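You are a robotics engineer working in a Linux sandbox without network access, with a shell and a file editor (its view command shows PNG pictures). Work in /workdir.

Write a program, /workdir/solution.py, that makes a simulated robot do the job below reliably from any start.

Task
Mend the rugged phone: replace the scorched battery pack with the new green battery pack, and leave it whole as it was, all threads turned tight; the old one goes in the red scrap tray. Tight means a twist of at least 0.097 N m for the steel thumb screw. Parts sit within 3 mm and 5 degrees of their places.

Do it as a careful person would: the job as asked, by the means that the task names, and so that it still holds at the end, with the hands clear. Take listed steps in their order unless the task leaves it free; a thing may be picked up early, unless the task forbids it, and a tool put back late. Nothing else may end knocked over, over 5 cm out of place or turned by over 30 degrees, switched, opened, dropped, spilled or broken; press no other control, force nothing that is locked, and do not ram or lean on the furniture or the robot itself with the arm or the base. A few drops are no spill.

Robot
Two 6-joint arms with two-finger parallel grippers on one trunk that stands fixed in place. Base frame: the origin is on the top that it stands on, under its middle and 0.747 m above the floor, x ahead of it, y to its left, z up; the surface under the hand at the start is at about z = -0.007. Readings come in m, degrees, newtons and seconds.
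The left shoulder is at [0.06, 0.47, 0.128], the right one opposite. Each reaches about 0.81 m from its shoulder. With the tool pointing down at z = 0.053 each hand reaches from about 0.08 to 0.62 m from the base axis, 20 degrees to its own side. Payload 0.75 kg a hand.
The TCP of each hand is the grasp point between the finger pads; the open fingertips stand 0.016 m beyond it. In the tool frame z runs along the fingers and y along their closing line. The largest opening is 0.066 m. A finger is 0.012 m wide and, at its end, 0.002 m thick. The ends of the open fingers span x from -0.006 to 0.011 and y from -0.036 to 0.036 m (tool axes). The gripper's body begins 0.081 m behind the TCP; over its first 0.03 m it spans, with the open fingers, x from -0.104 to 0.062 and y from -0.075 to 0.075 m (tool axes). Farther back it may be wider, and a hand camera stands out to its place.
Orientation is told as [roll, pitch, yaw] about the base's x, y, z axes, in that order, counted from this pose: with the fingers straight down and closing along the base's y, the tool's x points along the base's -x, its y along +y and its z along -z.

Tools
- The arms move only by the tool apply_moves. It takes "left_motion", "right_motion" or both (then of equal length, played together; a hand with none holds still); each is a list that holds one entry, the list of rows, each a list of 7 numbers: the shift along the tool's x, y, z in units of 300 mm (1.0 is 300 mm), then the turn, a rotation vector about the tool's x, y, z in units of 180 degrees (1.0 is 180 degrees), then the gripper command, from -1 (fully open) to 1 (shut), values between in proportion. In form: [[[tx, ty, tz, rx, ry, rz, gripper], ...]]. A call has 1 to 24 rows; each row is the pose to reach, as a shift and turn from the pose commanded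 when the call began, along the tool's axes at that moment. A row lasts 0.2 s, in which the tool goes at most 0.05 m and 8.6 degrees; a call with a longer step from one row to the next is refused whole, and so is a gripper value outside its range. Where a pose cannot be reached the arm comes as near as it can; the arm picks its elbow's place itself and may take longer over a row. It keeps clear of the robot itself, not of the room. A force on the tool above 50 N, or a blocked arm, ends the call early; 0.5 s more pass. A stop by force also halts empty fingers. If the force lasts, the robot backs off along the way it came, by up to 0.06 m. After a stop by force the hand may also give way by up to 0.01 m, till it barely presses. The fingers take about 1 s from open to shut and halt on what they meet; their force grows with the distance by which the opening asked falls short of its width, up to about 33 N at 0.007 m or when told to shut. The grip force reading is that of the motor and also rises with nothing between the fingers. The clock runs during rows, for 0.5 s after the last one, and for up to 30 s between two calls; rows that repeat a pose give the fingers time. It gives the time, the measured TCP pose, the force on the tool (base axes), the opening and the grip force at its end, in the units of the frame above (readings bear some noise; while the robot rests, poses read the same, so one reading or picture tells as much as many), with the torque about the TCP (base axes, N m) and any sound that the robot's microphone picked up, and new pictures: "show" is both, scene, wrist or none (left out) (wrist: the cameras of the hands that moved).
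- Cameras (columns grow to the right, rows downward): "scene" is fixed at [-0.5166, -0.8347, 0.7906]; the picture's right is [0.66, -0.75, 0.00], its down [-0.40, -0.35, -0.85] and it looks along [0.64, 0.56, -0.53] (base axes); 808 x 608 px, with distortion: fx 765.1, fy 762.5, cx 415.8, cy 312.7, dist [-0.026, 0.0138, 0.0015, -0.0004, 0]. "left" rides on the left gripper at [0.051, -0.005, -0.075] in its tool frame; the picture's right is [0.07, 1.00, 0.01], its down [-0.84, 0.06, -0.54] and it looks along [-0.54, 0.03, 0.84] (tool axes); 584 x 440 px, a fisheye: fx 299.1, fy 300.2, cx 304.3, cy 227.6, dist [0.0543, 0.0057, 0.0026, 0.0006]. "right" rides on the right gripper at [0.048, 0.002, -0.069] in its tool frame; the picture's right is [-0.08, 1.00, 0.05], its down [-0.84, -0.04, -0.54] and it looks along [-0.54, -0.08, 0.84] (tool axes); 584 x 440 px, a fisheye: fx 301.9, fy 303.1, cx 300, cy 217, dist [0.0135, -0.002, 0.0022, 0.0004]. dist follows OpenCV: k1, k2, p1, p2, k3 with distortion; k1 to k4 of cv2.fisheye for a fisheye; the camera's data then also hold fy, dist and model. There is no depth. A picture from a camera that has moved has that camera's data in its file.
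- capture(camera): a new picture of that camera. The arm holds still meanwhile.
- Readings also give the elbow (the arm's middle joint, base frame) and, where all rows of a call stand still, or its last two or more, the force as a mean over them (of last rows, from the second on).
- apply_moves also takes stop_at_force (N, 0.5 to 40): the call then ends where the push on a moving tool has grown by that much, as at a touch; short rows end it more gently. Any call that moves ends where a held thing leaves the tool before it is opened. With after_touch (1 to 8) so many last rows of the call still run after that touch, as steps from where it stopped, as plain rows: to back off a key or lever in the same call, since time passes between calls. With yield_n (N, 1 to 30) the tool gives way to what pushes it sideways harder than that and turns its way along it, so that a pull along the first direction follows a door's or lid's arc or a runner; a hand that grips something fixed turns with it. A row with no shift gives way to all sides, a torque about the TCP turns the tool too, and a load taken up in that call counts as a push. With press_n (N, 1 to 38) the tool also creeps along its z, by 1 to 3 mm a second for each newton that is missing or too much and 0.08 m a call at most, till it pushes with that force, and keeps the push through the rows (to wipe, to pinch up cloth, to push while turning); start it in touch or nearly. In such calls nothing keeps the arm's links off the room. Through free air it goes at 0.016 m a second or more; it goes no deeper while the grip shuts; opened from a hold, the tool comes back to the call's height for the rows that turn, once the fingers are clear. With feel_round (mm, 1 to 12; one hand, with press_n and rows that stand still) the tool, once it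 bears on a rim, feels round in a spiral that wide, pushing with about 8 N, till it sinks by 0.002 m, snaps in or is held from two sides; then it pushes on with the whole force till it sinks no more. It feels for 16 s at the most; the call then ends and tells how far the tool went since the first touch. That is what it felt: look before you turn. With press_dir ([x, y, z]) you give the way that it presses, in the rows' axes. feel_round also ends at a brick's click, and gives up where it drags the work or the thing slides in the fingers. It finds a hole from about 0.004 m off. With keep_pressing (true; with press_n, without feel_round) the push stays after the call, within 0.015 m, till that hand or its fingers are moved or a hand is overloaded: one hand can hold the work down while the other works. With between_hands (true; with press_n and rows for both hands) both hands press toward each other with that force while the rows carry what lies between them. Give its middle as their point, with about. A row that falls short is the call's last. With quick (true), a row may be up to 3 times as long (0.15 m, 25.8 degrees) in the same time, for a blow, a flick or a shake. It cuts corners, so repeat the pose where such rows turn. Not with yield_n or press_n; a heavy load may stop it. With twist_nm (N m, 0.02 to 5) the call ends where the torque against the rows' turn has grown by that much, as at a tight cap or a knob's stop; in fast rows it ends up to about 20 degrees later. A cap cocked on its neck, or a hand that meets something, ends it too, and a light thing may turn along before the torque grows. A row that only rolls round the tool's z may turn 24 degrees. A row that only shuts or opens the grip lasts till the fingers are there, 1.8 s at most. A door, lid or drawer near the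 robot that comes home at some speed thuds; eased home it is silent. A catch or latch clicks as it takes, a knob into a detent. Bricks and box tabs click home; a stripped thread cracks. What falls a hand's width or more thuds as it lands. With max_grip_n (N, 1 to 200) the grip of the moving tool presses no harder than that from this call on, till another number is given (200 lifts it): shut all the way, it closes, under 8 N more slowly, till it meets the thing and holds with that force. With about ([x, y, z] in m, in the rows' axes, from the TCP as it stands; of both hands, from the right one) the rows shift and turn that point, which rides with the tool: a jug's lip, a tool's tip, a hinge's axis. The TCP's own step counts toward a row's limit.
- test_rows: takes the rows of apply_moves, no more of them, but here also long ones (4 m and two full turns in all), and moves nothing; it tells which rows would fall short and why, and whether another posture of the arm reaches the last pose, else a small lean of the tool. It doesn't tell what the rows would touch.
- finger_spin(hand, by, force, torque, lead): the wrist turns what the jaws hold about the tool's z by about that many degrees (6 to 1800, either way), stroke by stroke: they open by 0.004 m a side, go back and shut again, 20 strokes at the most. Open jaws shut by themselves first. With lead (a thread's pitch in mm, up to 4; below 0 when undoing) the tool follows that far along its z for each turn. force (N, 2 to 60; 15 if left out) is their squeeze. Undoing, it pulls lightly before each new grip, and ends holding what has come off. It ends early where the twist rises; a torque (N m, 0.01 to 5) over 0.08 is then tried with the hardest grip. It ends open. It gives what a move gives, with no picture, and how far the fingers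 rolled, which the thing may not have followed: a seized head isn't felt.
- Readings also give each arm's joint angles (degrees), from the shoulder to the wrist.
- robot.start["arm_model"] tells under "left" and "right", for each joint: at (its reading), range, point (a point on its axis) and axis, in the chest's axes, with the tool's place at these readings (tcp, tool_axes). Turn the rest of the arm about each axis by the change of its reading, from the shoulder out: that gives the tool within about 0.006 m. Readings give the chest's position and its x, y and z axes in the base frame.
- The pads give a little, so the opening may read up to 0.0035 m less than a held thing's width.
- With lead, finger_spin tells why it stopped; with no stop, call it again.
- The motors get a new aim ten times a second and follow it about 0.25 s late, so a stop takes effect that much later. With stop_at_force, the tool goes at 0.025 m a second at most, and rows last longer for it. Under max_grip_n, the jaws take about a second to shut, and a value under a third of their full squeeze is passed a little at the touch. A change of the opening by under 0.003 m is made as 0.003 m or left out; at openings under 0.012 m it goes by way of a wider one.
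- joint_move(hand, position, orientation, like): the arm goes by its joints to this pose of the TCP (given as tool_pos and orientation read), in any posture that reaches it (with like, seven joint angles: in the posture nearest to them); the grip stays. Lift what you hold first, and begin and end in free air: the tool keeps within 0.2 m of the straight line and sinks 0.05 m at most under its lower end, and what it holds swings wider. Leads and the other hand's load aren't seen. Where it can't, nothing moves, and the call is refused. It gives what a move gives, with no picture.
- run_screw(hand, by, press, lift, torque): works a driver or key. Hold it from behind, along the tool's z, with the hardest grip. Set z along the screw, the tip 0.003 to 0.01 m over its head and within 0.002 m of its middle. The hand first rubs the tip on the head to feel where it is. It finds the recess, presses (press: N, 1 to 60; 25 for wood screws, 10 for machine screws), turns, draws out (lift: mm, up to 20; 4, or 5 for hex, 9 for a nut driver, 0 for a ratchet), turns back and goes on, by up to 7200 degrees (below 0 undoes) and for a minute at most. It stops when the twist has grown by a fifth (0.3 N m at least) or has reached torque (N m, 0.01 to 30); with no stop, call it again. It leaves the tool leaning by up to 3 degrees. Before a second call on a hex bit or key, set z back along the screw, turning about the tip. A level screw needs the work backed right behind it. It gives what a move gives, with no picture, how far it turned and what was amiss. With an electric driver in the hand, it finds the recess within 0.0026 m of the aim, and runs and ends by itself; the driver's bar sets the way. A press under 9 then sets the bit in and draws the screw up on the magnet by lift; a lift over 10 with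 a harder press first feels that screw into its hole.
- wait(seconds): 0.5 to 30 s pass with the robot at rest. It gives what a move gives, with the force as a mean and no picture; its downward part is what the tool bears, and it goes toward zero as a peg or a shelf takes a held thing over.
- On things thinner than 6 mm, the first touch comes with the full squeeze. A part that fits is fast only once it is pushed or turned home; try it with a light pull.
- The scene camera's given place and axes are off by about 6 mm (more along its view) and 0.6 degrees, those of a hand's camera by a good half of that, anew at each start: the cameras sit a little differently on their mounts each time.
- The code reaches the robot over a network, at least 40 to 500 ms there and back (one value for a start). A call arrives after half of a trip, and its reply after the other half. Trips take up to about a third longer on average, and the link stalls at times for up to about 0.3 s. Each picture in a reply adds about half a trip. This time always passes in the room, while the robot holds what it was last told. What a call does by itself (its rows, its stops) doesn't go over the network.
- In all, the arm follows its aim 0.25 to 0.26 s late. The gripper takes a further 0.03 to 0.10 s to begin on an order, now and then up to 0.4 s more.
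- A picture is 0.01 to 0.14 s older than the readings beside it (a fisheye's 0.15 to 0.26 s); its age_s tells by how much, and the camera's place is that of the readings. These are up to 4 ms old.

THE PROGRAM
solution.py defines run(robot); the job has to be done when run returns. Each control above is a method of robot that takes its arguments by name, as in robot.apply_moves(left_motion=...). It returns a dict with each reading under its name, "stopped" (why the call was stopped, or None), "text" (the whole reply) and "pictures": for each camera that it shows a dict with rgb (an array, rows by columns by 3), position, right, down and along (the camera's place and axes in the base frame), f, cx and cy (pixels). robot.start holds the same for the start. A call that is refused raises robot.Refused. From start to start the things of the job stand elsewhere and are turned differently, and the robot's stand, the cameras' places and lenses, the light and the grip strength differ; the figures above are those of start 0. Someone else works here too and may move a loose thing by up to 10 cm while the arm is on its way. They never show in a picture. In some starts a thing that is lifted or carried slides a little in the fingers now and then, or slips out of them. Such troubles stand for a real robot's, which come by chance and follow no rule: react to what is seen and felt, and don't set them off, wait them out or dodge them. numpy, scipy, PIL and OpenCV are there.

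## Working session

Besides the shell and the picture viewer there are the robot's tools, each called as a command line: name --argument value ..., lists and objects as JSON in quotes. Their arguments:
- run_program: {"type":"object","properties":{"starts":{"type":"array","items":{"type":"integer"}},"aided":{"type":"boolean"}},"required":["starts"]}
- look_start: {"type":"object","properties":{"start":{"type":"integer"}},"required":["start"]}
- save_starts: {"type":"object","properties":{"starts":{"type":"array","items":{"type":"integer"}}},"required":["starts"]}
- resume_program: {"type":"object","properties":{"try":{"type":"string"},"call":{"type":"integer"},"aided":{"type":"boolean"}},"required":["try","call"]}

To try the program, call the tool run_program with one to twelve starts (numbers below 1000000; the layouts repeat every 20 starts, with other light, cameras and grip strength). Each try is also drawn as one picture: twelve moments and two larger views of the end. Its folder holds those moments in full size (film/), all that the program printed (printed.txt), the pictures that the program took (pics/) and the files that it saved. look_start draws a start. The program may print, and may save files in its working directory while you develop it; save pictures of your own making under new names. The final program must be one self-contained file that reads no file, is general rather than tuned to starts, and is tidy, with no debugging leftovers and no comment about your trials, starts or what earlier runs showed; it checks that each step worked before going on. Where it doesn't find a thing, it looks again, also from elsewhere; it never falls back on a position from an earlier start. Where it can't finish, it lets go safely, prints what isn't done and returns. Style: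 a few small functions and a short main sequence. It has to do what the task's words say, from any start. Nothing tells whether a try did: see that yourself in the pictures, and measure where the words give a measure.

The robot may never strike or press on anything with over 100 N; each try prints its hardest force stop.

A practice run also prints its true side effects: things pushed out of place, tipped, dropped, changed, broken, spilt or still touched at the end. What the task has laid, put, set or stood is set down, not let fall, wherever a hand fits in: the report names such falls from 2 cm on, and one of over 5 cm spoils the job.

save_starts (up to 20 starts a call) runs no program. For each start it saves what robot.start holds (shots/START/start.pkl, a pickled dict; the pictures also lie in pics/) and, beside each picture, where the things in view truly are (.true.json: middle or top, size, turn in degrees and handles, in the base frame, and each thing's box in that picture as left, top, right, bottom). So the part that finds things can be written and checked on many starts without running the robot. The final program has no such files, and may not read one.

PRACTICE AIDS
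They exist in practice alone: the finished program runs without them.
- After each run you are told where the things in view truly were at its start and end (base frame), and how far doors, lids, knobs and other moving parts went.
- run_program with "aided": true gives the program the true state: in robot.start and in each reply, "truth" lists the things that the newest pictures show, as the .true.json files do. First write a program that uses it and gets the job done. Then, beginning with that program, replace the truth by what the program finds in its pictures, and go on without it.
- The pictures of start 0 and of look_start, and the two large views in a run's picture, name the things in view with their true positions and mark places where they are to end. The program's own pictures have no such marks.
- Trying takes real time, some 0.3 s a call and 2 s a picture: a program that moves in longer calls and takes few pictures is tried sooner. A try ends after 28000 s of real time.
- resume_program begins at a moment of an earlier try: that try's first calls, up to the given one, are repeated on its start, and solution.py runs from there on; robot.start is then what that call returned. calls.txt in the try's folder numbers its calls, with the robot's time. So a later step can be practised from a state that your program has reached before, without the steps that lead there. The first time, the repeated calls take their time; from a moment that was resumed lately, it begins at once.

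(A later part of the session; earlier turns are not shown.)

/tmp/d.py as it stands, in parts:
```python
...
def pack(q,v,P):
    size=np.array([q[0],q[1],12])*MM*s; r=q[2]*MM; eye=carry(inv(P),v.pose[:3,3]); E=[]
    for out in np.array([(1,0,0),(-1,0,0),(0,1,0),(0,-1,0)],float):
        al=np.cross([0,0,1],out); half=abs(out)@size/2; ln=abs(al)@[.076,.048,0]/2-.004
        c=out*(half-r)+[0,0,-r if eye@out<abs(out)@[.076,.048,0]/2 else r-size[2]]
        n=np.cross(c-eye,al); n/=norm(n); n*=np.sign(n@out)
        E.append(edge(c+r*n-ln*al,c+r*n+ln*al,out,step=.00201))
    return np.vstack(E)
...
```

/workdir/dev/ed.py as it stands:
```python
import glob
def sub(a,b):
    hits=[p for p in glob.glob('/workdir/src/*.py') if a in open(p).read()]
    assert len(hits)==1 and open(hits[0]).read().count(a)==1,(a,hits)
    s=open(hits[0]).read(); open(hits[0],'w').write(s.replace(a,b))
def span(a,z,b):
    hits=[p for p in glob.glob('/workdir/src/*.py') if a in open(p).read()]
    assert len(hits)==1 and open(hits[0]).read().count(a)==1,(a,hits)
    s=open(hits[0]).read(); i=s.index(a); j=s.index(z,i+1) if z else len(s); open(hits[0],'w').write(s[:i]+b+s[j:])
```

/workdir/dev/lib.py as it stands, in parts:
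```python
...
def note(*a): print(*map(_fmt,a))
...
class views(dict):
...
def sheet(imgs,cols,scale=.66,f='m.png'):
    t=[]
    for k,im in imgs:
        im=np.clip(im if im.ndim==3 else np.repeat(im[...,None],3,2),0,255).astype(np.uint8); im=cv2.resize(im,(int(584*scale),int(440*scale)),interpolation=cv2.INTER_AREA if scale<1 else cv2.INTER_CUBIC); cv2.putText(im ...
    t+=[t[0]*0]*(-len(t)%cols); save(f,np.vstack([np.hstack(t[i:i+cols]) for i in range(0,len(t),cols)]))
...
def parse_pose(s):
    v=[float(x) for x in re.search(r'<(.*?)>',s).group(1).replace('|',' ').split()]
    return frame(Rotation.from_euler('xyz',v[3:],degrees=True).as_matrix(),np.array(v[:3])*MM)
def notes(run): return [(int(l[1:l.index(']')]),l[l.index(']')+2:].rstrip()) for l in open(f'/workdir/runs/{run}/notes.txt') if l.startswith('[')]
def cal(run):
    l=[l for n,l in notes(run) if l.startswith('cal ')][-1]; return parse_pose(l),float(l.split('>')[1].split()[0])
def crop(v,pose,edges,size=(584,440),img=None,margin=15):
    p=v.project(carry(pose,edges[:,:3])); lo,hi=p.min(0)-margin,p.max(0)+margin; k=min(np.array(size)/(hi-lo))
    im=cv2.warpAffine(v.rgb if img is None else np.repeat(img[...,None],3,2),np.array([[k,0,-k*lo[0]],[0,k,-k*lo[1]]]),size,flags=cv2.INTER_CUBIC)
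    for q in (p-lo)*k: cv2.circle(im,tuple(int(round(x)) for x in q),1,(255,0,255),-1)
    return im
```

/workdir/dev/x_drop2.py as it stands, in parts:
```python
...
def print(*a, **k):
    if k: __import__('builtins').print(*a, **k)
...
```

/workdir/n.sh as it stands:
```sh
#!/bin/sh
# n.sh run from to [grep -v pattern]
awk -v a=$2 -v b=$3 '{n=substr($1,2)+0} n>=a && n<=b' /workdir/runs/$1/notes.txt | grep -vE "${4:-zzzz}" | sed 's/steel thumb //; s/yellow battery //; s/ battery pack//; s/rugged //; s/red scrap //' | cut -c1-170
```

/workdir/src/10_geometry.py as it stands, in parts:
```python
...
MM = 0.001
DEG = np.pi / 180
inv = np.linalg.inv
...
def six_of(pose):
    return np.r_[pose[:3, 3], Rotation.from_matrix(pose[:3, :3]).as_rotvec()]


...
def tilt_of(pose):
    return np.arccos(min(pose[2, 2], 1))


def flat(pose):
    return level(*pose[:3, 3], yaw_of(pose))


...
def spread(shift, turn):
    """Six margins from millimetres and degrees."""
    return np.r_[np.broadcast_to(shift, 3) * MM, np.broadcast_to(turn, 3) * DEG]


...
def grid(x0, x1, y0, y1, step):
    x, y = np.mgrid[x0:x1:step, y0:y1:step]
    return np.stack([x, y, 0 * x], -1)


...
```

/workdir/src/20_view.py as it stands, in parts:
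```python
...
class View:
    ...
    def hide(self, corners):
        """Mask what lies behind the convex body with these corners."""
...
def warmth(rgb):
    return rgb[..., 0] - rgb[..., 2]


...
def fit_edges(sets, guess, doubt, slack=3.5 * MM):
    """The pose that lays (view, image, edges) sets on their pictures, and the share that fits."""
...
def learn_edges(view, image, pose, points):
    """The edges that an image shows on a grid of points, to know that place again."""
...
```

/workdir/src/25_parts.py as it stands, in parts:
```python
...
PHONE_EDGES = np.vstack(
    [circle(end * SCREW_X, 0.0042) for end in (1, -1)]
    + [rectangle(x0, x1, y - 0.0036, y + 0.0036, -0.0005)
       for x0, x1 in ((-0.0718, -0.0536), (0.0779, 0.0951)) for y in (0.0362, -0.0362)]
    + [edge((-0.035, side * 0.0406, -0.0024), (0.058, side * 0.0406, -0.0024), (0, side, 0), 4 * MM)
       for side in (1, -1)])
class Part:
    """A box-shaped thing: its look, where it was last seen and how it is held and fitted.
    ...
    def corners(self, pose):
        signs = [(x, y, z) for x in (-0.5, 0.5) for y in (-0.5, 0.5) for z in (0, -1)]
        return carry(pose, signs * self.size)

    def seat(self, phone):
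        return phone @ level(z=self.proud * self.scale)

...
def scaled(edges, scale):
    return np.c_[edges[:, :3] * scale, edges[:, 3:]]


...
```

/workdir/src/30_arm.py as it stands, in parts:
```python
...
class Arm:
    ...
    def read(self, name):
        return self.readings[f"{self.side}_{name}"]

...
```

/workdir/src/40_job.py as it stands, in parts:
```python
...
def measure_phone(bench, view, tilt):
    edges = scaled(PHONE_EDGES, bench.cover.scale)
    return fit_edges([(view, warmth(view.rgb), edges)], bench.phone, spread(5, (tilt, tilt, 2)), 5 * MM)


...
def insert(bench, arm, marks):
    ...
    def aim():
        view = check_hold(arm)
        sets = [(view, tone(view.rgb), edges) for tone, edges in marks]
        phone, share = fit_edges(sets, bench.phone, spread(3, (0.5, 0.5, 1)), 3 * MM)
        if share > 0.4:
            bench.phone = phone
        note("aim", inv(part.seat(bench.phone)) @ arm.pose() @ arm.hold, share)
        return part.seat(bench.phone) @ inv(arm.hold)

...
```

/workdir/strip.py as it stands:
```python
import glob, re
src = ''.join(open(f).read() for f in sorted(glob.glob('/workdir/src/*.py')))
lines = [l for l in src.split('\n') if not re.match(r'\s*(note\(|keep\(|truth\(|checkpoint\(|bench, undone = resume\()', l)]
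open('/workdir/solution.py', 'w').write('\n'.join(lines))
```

```bash
cd /workdir && cat src/20_view.py; cat dev/lib.py
```

```text
# ---------------------------------------------------------------- pictures

class View:
    """A fisheye picture, the pose of its camera and the pixels that nothing near hides."""

    def __init__(self, picture, pose):
        self.lens, self.pose = picture, pose
        self.rgb = balanced(picture["rgb"].astype(np.float32))
        self.clear = np.zeros(self.rgb.shape[:2], np.uint8)
        self.clear[4:-4, 4:-4] = 1

    def project(self, points):
        x, y, z = np.moveaxis(carry(inv(self.pose), points), -1, 0)
        lens, radius = self.lens, np.hypot(x, y) + 1e-12
        angle = np.arctan2(radius, z)
        gain = angle * np.polyval([*lens["dist"][3::-1], 1], np.minimum(angle, 1.3) ** 2) / radius
        return np.stack([lens["f"] * gain * x + lens["cx"], lens["fy"] * gain * y + lens["cy"]], -1)

    def at(self, image, points):
        """An image's values at points in space, and whether these are in sight."""
        pixels = self.project(points)
        return sample(image, pixels), sample(self.clear, pixels, 0) > 0

    def hide(self, corners):
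        """Mask what lies behind the convex body with these corners."""
        share = np.linspace(0, 1, 9)[:, None, None, None]
        points = (share * corners[:, None] + (1 - share) * corners).reshape(-1, 3)
        outline = cv2.convexHull(self.project(points).astype(np.int32))
        cv2.fillConvexPoly(self.clear, outline, 0)
        cv2.polylines(self.clear, [outline], True, 0, 8)


def sample(image, pixels, order=1):
    return map_coordinates(image, [pixels[..., 1], pixels[..., 0]], order=order, mode="nearest")


def balanced(rgb):
    """The picture without its colour cast: the pale table comes out grey."""
    pixels = cv2.resize(rgb, None, fx=0.25, fy=0.25, interpolation=cv2.INTER_AREA).reshape(-1, 3)
    low, high = pixels.min(1), pixels.max(1)
    pale = pixels[(low > 60) & (high < 250) & (high < 1.45 * low)]
    return rgb / np.median(pale / pale[:, 1:2], 0) if len(pale) else rgb


def brightness(rgb):
    return rgb.mean(-1)


def silhouette(rgb):
    """Dark things against an even ground, whatever the exposure."""
    light = rgb.max(-1)
    return np.minimum(200 * light / np.percentile(light, 85), 150)


def warmth(rgb):
    return rgb[..., 0] - rgb[..., 2]


def brownness(rgb):
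    return 2 * np.minimum(warmth(rgb), 3.7 * rgb[..., 1] - 2 * rgb[..., 0])


def greenness(rgb):
    return rgb[..., 1] - rgb[..., 0]


def colour_map(rgb, colour):
    """How much each pixel is of the named colour, from 0 to 1."""
    rgb = cv2.GaussianBlur(rgb, (0, 0), 0.8) + 8
    red, blue = np.log(rgb[..., 0] / rgb[..., 1]), np.log(rgb[..., 2] / rgb[..., 1])
    shade = rgb.max(-1) / np.percentile(rgb.max(-1), 85)
    margins = {"yellow": (-blue - 0.2, 2 * red + 0.1, 0.2 - blue - 1.3 * red),
               "green": (-red - 0.12, -blue),
               "red": (red + 0.25 * blue - 0.26,),
               "brown": (red - blue - 0.11, 2 * red - 0.05, blue + 0.6, 0.45 - red - 0.25 * blue, 0.9 - shade)}
    return np.clip(np.min(margins[colour], 0) / 0.2, 0, 1)


def edge(start, end, lower, step=2 * MM, trim=MM):
    """Rows of point, tangent and the way to where the image is lower, along a straight edge."""
    start, end = np.array(start, float), np.array(end, float)
    length = norm(end - start)
    tangent = (end - start) / length
    count = max(2, int((length - 2 * trim) / step) + 1)
    points = start + np.linspace(trim, length - trim, count)[:, None] * tangent
    return np.c_[points, np.tile([*tangent, *lower], (count, 1))]


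def rectangle(x0, x1, y0, y1, z, sign=1, trim=MM):
    """The edges of a rectangle in which the image is higher (sign 1) or lower (-1) than around."""
    return np.vstack([edge((x0, y0, z), (x1, y0, z), (0, -sign, 0), trim=trim),
                      edge((x0, y1, z), (x1, y1, z), (0, sign, 0), trim=trim),
                      edge((x0, y0, z), (x0, y1, z), (-sign, 0, 0), trim=trim),
                      edge((x1, y0, z), (x1, y1, z), (sign, 0, 0), trim=trim)])


def circle(x, radius):
    angle = np.arange(0, 360, 15) * DEG
    outward = np.c_[np.cos(angle), np.sin(angle), 0 * angle]
    return np.c_[radius * outward + [x, 0, 0], np.cross([0, 0, 1], outward), outward]


def find_edges(view, image, pose, edges, reach):
    """The steepest fall of the image across each edge point: pixels, normals, found, in sight."""
    at = view.project(carry(pose, edges[:, :3]))
    along = view.project(carry(pose, edges[:, :3] + 1e-4 * edges[:, 3:6])) - at
    lower = view.project(carry(pose, edges[:, :3] + 1e-4 * edges[:, 6:])) - at
    normal = along[:, ::-1] * [-1, 1] / norm(along, axis=1)[:, None]
    normal *= np.sign(np.sum(normal * lower, 1))[:, None]
    steps = np.arange(-reach - 2, reach + 2.01, 0.5)
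    pixels = at[:, None] + steps[:, None] * normal[:, None]
    fall = -2 * gaussian_filter1d(sample(image, pixels), 1.6, axis=1, order=1)
    row = np.arange(len(edges))
    peak = np.argmax((fall * np.exp(-0.5 * (steps / reach) ** 2))[:, 4:-4], 1) + 4
    peak += np.argmax([fall[row, peak + d] for d in range(-2, 3)], 0) - 2
    before, top, after = (fall[row, peak + d] for d in (-1, 0, 1))
    nudge = 0.25 * np.clip((before - after) / (before - 2 * top + after - 1e-9), -2, 2)
    hit = at + (steps[peak] + nudge)[:, None] * normal
    seen = sample(view.clear, at, 0) > 0
    found = seen & (top > 3) & (top >= np.maximum(before, after)) & (sample(view.clear, hit, 0) > 0)
    return hit, normal, found, seen


def fit_edges(sets, guess, doubt, slack=3.5 * MM):
    """The pose that lays (view, image, edges) sets on their pictures, and the share that fits."""
    six, first = np.zeros(6), sets[0][0]
    pixels = slack * first.lens["f"] / norm((guess - first.pose)[:3, 3])
    for reach in np.maximum(np.round(pixels * np.array([1, 0.7, 0.4, 0.2, 0])), 2):
        finds = [find_edges(view, image, guess @ motion(six), edges, reach)
                 for view, image, edges in sets]

        def misfit(six):
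            pose = guess @ motion(six)
            return np.concatenate([
                np.sum((view.project(carry(pose, edges[:, :3])) - hit) * normal, 1)[found]
                for (view, _, edges), (hit, normal, found, _) in zip(sets, finds)])

        slope = np.array([misfit(six + d) - misfit(six - d) for d in np.eye(6) * 1e-5]).T / 2e-5
        for _ in range(8):
            miss = misfit(six)
            weight = 1 / (1 + (4 * miss / reach) ** 2)
            six = six - np.linalg.solve(slope.T * weight @ slope + np.diag(doubt ** -2.0),
                                        slope.T @ (weight * miss) + six / doubt ** 2)
    seen = sum(find[3].sum() for find in finds)
    return guess @ motion(six), np.sum(abs(misfit(six)) < 1) / max(seen, 30)


def learn_edges(view, image, pose, points):
    """The edges that an image shows on a grid of points, to know that place again."""
    plan, seen = view.at(cv2.GaussianBlur(image, (0, 0), 1.2), carry(pose, points))
    slope_x, slope_y = np.gradient(plan)
    ridges = cv2.Canny(np.int16(slope_y * 100), np.int16(slope_x * 100), 200, 300, L2gradient=True)
    keep = (ridges > 0) & (cv2.erode(np.uint8(seen), np.ones((7, 7))) > 0)
    lower = -np.stack([slope_x, slope_y, 0 * plan], -1)[keep]
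    lower /= norm(lower, axis=1)[:, None]
    return np.c_[points[keep], np.cross([0, 0, 1], lower), lower][::3]


def bare_table(view, points):
    """Which points of the table show as light and free of any outline."""
    tone = cv2.GaussianBlur(np.log(view.rgb + 25), (0, 0), 1.5)
    slope = np.hypot(*np.gradient(tone, axis=(0, 1))).max(-1)
    light = brightness(view.rgb)
    busy = (slope > 0.04) | (light < 0.4 * np.percentile(light, 75))
    busy, seen = view.at(cv2.dilate(np.float32(busy), None), points)
    return seen & (busy == 0)


import glob, pickle, sys
for f in sorted(glob.glob('/workdir/src/*.py')): exec(open(f).read())
np.set_printoptions(precision=4, suppress=True, linewidth=200)
def _fmt(a):
    if isinstance(a, np.ndarray) and a.shape == (4, 4):
        return '<%.1f %.1f %.1f|%.1f %.1f %.1f>' % (*a[:3, 3] * 1000, *Rotation.from_matrix(a[:3, :3]).as_euler('xyz', degrees=True))
    if isinstance(a, (float, np.floating)): return '%.4g' % a
    return str(a)
def note(*a): print(*map(_fmt,a))
def keep(*a): pass
def save(f,img): cv2.imwrite('/workdir/pics/'+f,np.clip(img[...,::-1] if img.ndim==3 else img,0,255).astype(np.uint8))
class views(dict):
    def __init__(s,run): super().__init__({r[0]:r[1:] for r in pickle.load(open(f'/workdir/runs/{run}/views.pkl','rb'))})
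    def __getitem__(s,n):
        lens,pose,clear=dict.__getitem__(s,n); v=View({**lens,'rgb':cv2.imdecode(lens['rgb'],1)},pose); v.clear=np.unpackbits(clear).reshape(v.clear.shape); return v
def sheet(imgs,cols,scale=.66,f='m.png'):
    t=[]
    for k,im in imgs:
        im=np.clip(im if im.ndim==3 else np.repeat(im[...,None],3,2),0,255).astype(np.uint8); im=cv2.resize(im,(int(584*scale),int(440*scale)),interpolation=cv2.INTER_AREA if scale<1 else cv2.INTER_CUBIC); cv2.putText(im,str(k),(3,14),0,.5,(255,0,255),1); t.append(im)
    t+=[t[0]*0]*(-len(t)%cols); save(f,np.vstack([np.hstack(t[i:i+cols]) for i in range(0,len(t),cols)]))
class _Rb: start=pickle.load(open('/workdir/shots/0/start.pkl','rb')); Refused=KeyError
import re
def parse_pose(s):
    v=[float(x) for x in re.search(r'<(.*?)>',s).group(1).replace('|',' ').split()]
    return frame(Rotation.from_euler('xyz',v[3:],degrees=True).as_matrix(),np.array(v[:3])*MM)
def notes(run): return [(int(l[1:l.index(']')]),l[l.index(']')+2:].rstrip()) for l in open(f'/workdir/runs/{run}/notes.txt') if l.startswith('[')]
def cal(run):
    l=[l for n,l in notes(run) if l.startswith('cal ')][-1]; return parse_pose(l),float(l.split('>')[1].split()[0])
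def crop(v,pose,edges,size=(584,440),img=None,margin=15):
    p=v.project(carry(pose,edges[:,:3])); lo,hi=p.min(0)-margin,p.max(0)+margin; k=min(np.array(size)/(hi-lo))
    im=cv2.warpAffine(v.rgb if img is None else np.repeat(img[...,None],3,2),np.array([[k,0,-k*lo[0]],[0,k,-k*lo[1]]]),size,flags=cv2.INTER_CUBIC)
    for q in (p-lo)*k: cv2.circle(im,tuple(int(round(x)) for x in q),1,(255,0,255),-1)
    return im
```

```bash
cd /workdir && python - <<'E'
exec(open('dev/lib.py').read())
run='064_start909'; V=views(run); C,s=cal(run); N=notes(run)
E_=scaled(PHONE_EDGES,s)
im=[]
for n in (547,595,600,720,763):
    P=[parse_pose(l) for k,l in N if k==n and l.startswith('phone')][0]; v=V[n]
    a,sh=fit_edges([(v,warmth(v.rgb),E_)],flat(P),spread(5,(.5,.5,2)),5*MM)
    note(n,P,'->',a,sh)
    if n==595: im+=[(n,crop(v,P,E_)),(n,crop(v,a,E_))]
im+=[(n,V[n].rgb*(.5+.5*V[n].clear[...,None])) for n in (547,581,583,587)]
sheet(im,3,.85)
# tilt statistics
import collections
t=[]
for f in sorted(glob.glob('runs/0[4-6]*/notes.txt')):
    r=f.split('/')[1]
    m=[(tilt_of(parse_pose(l))/DEG,k) for k,l in notes(r) if l.startswith('phone <')]
    if m: t.append((round(max(m)[0],1),max(m)[1],r))
print(sorted(t)[-15:],len(t))
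E
```

```text
547 <360.4 63.8 17.0|-0.9 0.2 97.1> -> <360.5 63.9 17.0|-0.5 0.2 97.1> 0.9485
595 <359.1 62.8 16.8|-4.8 0.2 97.1> -> <359.8 63.1 16.8|-0.1 0.0 97.1> 0.5817
600 <359.2 62.9 16.8|-4.8 0.2 97.1> -> <359.9 63.1 16.6|-0.1 -0.0 97.1> 0.6226
720 <359.8 63.3 16.8|-4.7 0.3 97.4> -> <360.5 63.5 16.5|-0.1 0.0 97.4> 0.5962
763 <359.8 63.5 16.3|-4.2 0.2 97.4> -> <360.3 63.6 16.3|-0.2 -0.1 97.4> 0.9811
[(np.float64(0.8), 484, '043_start209'), (np.float64(0.8), 1213, '042_start215'), (np.float64(0.8), 1607, '042_start209'), (np.float64(0.9), 347, '061_start815'), (np.float64(0.9), 467, '049_start508'), (np.float64(0.9), 472, '060_start812'), (np.float64(0.9), 567, '045_start409'), (np.float64(0.9), 647, '043_start9'), (np.float64(1.0), 551, '045_start415'), (np.float64(1.0), 734, '049_start515'), (np.float64(1.0), 816, '058_start615'), (np.float64(1.0), 1790, '042_start8'), (np.float64(1.3), 842, '043_start215'), (np.float64(1.5), 1035, '043_start8'), (np.float64(4.8), 600, '064_start909')] 101
```

View /workdir/pics/m.png

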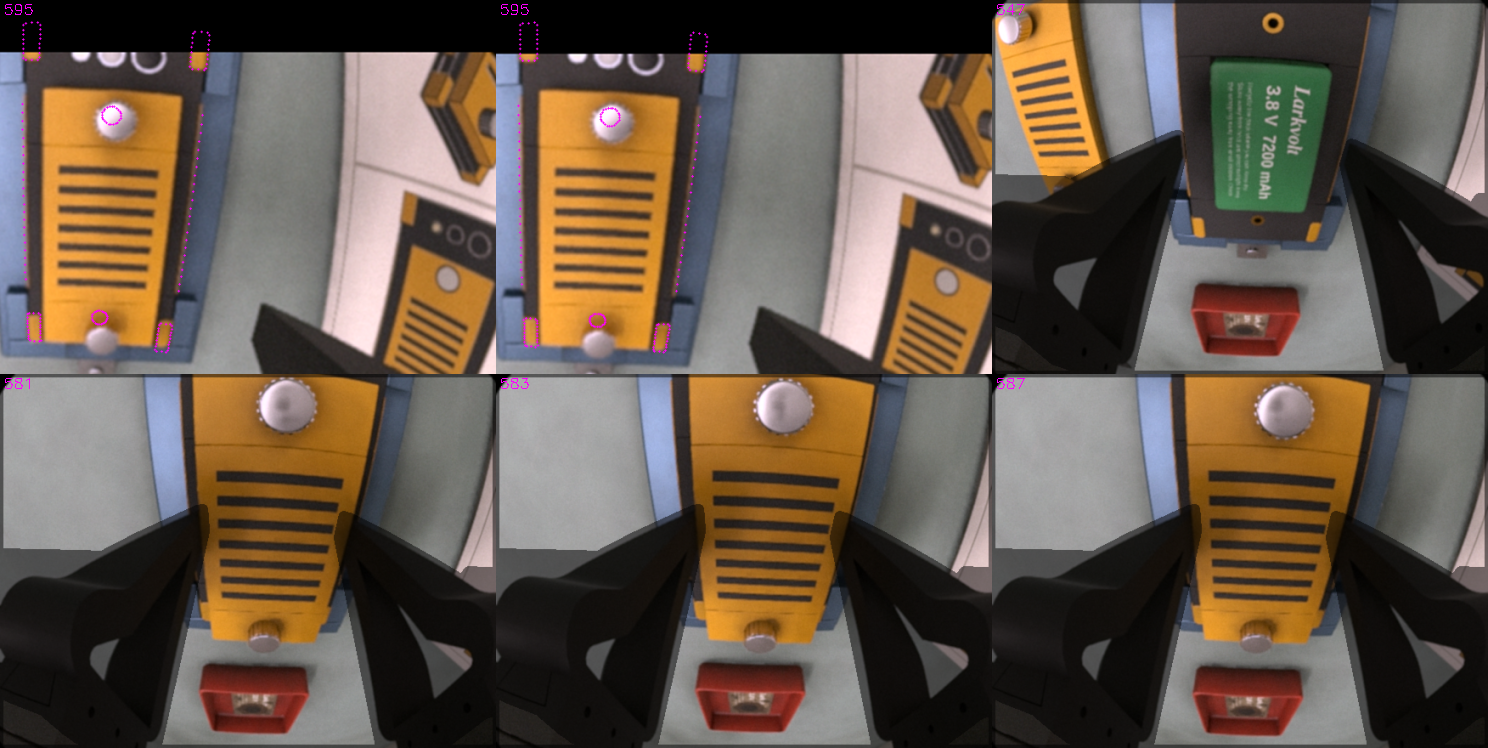

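```bash
cd /workdir && python - <<'E'
exec(open('dev/lib.py').read())
def replay(run,lo,hi,show=False):
    V=views(run); C,s=cal(run); N=notes(run); out={}
    cover=Part("cover",(128,58,11),"yellow",proud=11); pack=Part("new",(75.6,47.7,12),"green",proud=8); cover.scale=pack.scale=s
    marks=None;last=None
    for i,(n,l) in enumerate(N):
        if not lo<=n<=hi: continue
        if l.startswith('phone <'): last=(n,parse_pose(l)); marks=None
        if l.startswith('aim '):
            if marks is None:
                v=V[last[0]]; P,_=fit_edges([(v,warmth(v.rgb),scaled(PHONE_EDGES,s))],flat(last[1]),spread(5,(.5,.5,2)),5*MM)
                pts=(grid(-0.085,0.11,-0.06,0.06,0.3*MM)-[0,0,0.004])*s
                marks=[(t,learn_edges(v,t(v.rgb),P,pts)) for t in (brightness,warmth)]; st={k:P for k in ('walk',.5,.2)}
            sl=N[i-2][1]; part=cover if 'cover' in sl else pack; pp=parse_pose(sl); v=V[n]; v.hide(part.corners(pp))
            sets=[(v,t(v.rgb),e) for t,e in marks]; row=[]
            for k in st:
                g=st[k] if k=='walk' else flat(st[k]); d=.5 if k=='walk' else k
                st[k],sh=fit_edges(sets,g,spread(3,(d,d,1)),3*MM); row+=[inv(part.seat(st[k]))@pp,round(sh,2)]
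                out.setdefault(k,[]).append(np.r_[six_of(inv(part.seat(st[k]))@pp)[:3]/MM,tilt_of(st[k])/DEG,sh])
            if show: note(n,*row)
    return {k:np.array(x) for k,x in out.items()}
replay('064_start909',540,590,True)
for r in ('064_start902','064_start907','064_start900','064_start906','063_start810'):
    try: o=replay(r,0,9999)
    except IndexError: continue
    print(r,len(o['walk']))
    for k in o: print('  ',k,'maxdiff',abs(o[k]-o['walk'])[:,:3].max(0).round(2),'meandiff',(o[k]-o['walk'])[:,:3].mean(0).round(2),'tilt',o[k][:,3].max().round(2),'share',o[k][:,4].mean().round(3))
E
```

```text
565 <1.3 0.6 16.6|-0.7 0.8 0.0> 0.96 <1.3 0.6 16.6|-0.8 0.8 0.0> 0.96 <1.2 0.7 16.6|-0.9 0.8 0.0> 0.96
569 <-0.7 -0.9 10.6|-0.3 0.7 0.1> 0.96 <-0.7 -0.8 10.6|-0.4 0.7 0.1> 0.96 <-0.7 -0.7 10.6|-0.6 0.7 0.1> 0.95
573 <-0.8 0.2 11.9|-0.1 0.5 -0.0> 0.97 <-0.8 0.2 11.9|-0.2 0.5 -0.0> 0.97 <-0.8 0.4 11.9|-0.4 0.5 -0.0> 0.97
575 <2.4 1.2 9.8|-0.3 0.2 0.4> 0.94 <2.4 1.2 9.8|-0.3 0.2 0.4> 0.95 <2.4 1.3 9.8|-0.5 0.2 0.4> 0.95
577 <-0.6 -1.0 10.0|-0.3 0.6 -0.0> 0.97 <-0.6 -0.9 10.0|-0.3 0.6 -0.0> 0.98 <-0.6 -0.8 10.0|-0.6 0.7 -0.0> 0.97
579 <-0.2 -0.8 8.3|-0.5 0.8 0.2> 0.94 <-0.2 -0.7 8.3|-0.6 0.8 0.2> 0.94 <-0.2 -0.5 8.3|-0.9 0.9 0.2> 0.91
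581 <0.7 1.0 7.3|-0.3 0.5 0.2> 0.87 <0.7 1.1 7.3|-0.4 0.5 0.2> 0.86 <0.7 1.1 7.3|-0.5 0.6 0.2> 0.86
583 <2.4 -2.4 7.5|2.9 1.0 -0.0> 0.77 <2.0 -2.2 7.4|2.6 1.0 -0.0> 0.75 <-0.5 -0.3 6.8|-0.5 1.5 -0.1> 0.69
585 <3.1 -0.9 6.8|3.4 0.6 -0.0> 0.78 <2.0 0.1 6.9|1.9 0.7 0.1> 0.68 <0.5 1.1 6.2|0.1 1.0 -0.1> 0.72
587 <4.3 -1.3 5.4|4.2 0.5 -0.0> 0.71 <0.8 0.9 4.7|0.4 0.9 -0.1> 0.73 <0.8 1.1 4.6|0.1 1.0 -0.1> 0.73
064_start902 45
   walk maxdiff [0. 0. 0.] meandiff [0. 0. 0.] tilt 0.36 share 0.917
   0.5 maxdiff [0.   0.01 0.  ] meandiff [-0.  0.  0.] tilt 0.35 share 0.917
   0.2 maxdiff [0.01 0.08 0.01] meandiff [-0.  0.  0.] tilt 0.34 share 0.917
064_start907 50
   walk maxdiff [0. 0. 0.] meandiff [0. 0. 0.] tilt 0.64 share 0.908
   0.5 maxdiff [0.01 0.02 0.01] meandiff [ 0.    0.01 -0.  ] tilt 0.64 share 0.908
   0.2 maxdiff [0.03 0.12 0.04] meandiff [ 0.01  0.04 -0.01] tilt 0.58 share 0.907
064_start900 22
   walk maxdiff [0. 0. 0.] meandiff [0. 0. 0.] tilt 0.45 share 0.896
   0.5 maxdiff [0. 0. 0.] meandiff [-0.  0. -0.] tilt 0.44 share 0.896
   0.2 maxdiff [0.01 0.03 0.01] meandiff [-0.01  0.02 -0.  ] tilt 0.43 share 0.895
064_start906 23
   walk maxdiff [0. 0. 0.] meandiff [0. 0. 0.] tilt 0.32 share 0.924
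   0.5 maxdiff [0.   0.01 0.  ] meandiff [-0.  0. -0.] tilt 0.32 share 0.923
   0.2 maxdiff [0.02 0.05 0.01] meandiff [-0.    0.01 -0.  ] tilt 0.29 share 0.923
```

```bash
cd /workdir && python - <<'E'
exec(open('/workdir/dev/ed.py').read())
sub('fit_edges(sets, bench.phone, spread(3, (0.5, 0.5, 1)), 3 * MM)','fit_edges(sets, flat(bench.phone), spread(3, (0.2, 0.2, 1)), 3 * MM)')
sub('edges)], bench.phone, spread(5, (tilt, tilt, 2)), 5 * MM)','edges)], flat(bench.phone), spread(5, (tilt, tilt, 2)), 5 * MM)')
E
./n.sh 064_start907 409 525 'hold|see |stroke|TRUE' | cut -c1-110; for s in 900 901 902 903 904 905 906 908; do echo $s $(grep -E "\] rim" runs/064_start$s/notes.txt | cut -d' ' -f3,4 | tr '\n' ';') $(grep "seated?" runs/064_start$s/notes.txt | cut -d' ' -f3- | tail -4); done
```

```text
[413] aim <1.7 1.6 10.9|-0.5 -0.2 -0.3> 0.9434
[417] aim <-1.7 -1.2 8.6|-1.2 0.7 0.0> 0.9769
[421] aim <0.8 0.2 10.7|0.4 -0.4 -0.1> 0.9581
[423] aim <-0.2 -0.4 7.2|0.2 -0.1 -0.1> 0.9648
[425] aim <0.5 0.1 3.9|0.4 -0.3 0.0> 0.9567
[427] aim <0.7 0.1 3.9|0.6 -0.3 0.0> 0.9552
[429] aim <0.7 0.1 4.4|0.6 -0.4 -0.0> 0.962
[431] aim <-1.3 0.4 4.4|0.5 0.2 0.4> 0.9552
[431] rim 0.4778 3
[435] lift 0.007187 [-0.09 -0.26]
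[437] aim <-1.8 0.3 13.0|0.3 0.5 0.5> 0.9356
[440] aim <-0.1 -0.1 10.1|0.4 0.1 -0.1> 0.9497
[442] aim <-0.6 -0.5 9.8|-0.0 0.2 0.0> 0.9701
[444] aim <-0.6 -0.5 9.8|0.1 0.1 -0.0> 0.9663
[446] aim <-0.9 -0.6 9.7|0.2 0.2 -0.0> 0.9707
[448] aim <0.7 0.4 5.9|0.4 -0.2 -0.1> 0.9734
[450] aim <0.6 0.4 5.9|0.4 -0.2 0.1> 0.9695
[452] aim <0.6 0.5 5.9|0.3 -0.2 0.1> 0.9664
[454] aim <0.4 0.3 6.0|0.3 -0.1 0.1> 0.9687
[456] aim <-1.7 -1.6 5.3|-0.2 0.3 0.1> 0.9404
[458] aim <-0.6 -0.6 5.1|0.3 0.1 -0.1> 0.9304
[460] aim <-0.6 -0.6 5.0|0.2 0.1 -0.1> 0.9305
[462] aim <0.9 0.8 4.9|0.5 -0.3 -0.1> 0.9684
[464] aim <-0.2 0.1 4.9|0.3 -0.0 0.1> 0.9519
[466] aim <-0.6 -0.2 4.9|0.3 0.2 0.1> 0.9431
[468] aim <-0.6 -0.1 3.0|0.3 0.1 0.2> 0.9176
[468] rim -0.9985 2
[469] aim <-0.6 -0.1 3.0|0.3 0.1 0.1> 0.9254
[470]   lower <1.0 0.4 3.0|-0.2 -0.3 -0.1> [-0.8, 1.1, -0.3]
[471]   lower <0.8 0.7 2.6|0.0 -0.5 -0.1> [3.3, -5.6, 10.4]
[475] lift 0.00812 [-0.08 -0.15]
[477] aim <0.1 -0.1 13.0|-0.3 0.7 -0.0> 0.9517
[480] aim <-0.4 -0.0 8.5|-0.1 0.8 -0.0> 0.9631
[482] aim <1.1 1.0 3.1|0.1 0.4 -0.0> 0.922
[482] rim -0.9388 0
[483] aim <1.1 1.1 3.0|-0.0 0.4 0.0> 0.9143
[484]   lower <-0.1 -0.4 4.0|0.2 -0.6 0.0> [-5.8, 9.1, -2.0]
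[485]   lower <2.8 1.3 4.2|0.7 -1.4 -0.0> [-1.2, 1.1, 1.0]
[488] lift 0.0119 [-0.18 -0.35]
[490] aim <-2.3 -2.2 15.9|-0.9 1.3 0.0> 0.9477
[494] aim <-0.5 0.5 5.9|0.3 -0.0 -0.0> 0.945
[498] aim <0.2 0.2 9.8|0.3 -0.2 0.1> 0.9627
[500] aim <0.5 -1.2 9.2|0.2 -0.3 0.1> 0.973
[502] aim <-0.8 0.6 9.2|0.5 0.2 0.1> 0.9641
[504] aim <0.1 -0.4 6.9|0.5 -0.2 -0.2> 0.9771
[506] aim <0.0 -0.3 6.7|0.2 -0.1 -0.1> 0.9763
[508] aim <1.0 0.7 5.7|0.7 -0.5 -0.2> 0.9753
[510] aim <-0.9 -0.6 4.6|0.3 0.0 -0.1> 0.9509
[512] aim <-0.5 -0.5 1.5|0.5 -0.2 -0.0> 0.8839
[512] rim -2.492 0
[513] aim <-0.5 -0.4 1.4|0.7 -0.2 0.0> 0.8841
[514]   lower <-0.2 -0.3 -0.3|-0.9 0.4 0.0> [-2.7, 3.6, 0.0]
[523] ink 10.35 -1.966
[523] phone <347.1 -25.3 21.3|-0.4 0.1 87.5> 0.9945
[523] seated? <-1.5 -0.2 0.8|-0.1 -0.6 -0.0>
[523] === next ['put the cover on'] t 931.3
900 -0.5649 0;-0.5992 1; <-1.2 0.4 0.6|-0.1 -0.5 0.0> <-1.2 0.4 0.7|0.1 -0.6 -0.1> <0.8 0.5 -0.4|-0.1 0.1 0.1> <0.4 0.8 -0.3|-0.0 0.1 0.1>
901 -0.5973 1;-1.003 1; <-1.1 -0.1 1.7|-0.1 0.2 0.1> <-1.1 -0.1 1.2|0.0 -0.0 0.1> <0.2 0.3 0.3|-0.1 0.3 0.0> <0.3 1.0 0.2|-0.1 0.2 -0.1>
902 0.8502 3;-0.5632 2;0.3424 3;-1.037 0; <-0.8 0.3 0.8|-0.2 -0.5 -0.3> <-1.3 0.1 1.2|-0.5 -0.9 -0.3> <0.1 -0.1 -0.4|-0.0 0.2 -0.2> <0.5 -0.2 -0.4|0.1 0.1 -0.2>
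903 -0.8182 0;-1.806 2; <-0.8 -0.3 2.1|0.3 -0.4 0.3> <-0.6 -0.2 1.9|-0.1 0.1 0.3> <0.2 0.7 0.3|-0.2 0.3 -0.5> <-0.2 -0.4 0.1|-0.1 0.1 0.1>
904 -1.453 1;-0.7576 1; <-1.7 0.5 2.1|0.1 0.1 0.1> <-1.9 0.5 2.0|-0.1 -0.4 0.1> <0.2 -0.2 0.1|-0.2 0.3 0.9> <-0.8 0.1 -0.1|-0.1 0.1 0.8>
905 -0.6204 1;-0.8591 1; <-1.3 0.4 1.5|-0.0 0.1 0.0> <-1.3 0.4 1.1|-0.3 -0.2 0.1> <0.1 1.0 -0.2|-0.2 0.2 -0.1> <-0.7 1.0 -0.3|-0.2 0.1 -0.1>
906 -1.342 0;-0.9668 1; <-0.9 0.3 0.3|-0.3 -0.4 -0.4> <-0.6 0.3 0.1|-0.2 -0.4 -0.4> <0.3 -0.3 -0.3|-0.3 0.3 0.0> <0.2 -0.2 -0.4|-0.1 0.2 -0.0>
908 -1.293 1;-1.291 1; <0.4 0.2 1.0|0.4 -0.1 0.1> <0.5 0.1 1.0|0.7 0.1 0.2> <-0.0 0.3 0.2|0.0 -0.6 -0.5> <0.4 0.5 0.2|-0.2 -0.7 -0.4>
```

```bash
cd /workdir && python strip.py && python -m py_compile solution.py && (python -m pyflakes solution.py 2>/dev/null; grep -n -E "note\(|truth|keep\(|pickle|open\(" solution.py); wc -l solution.py; md5sum solution.py; cp solution.py old/final_b.py; cp -r src old/src_final_b
```

```text
1209 solution.py
8077d0a4980d61419e268777388a7170  solution.py
```

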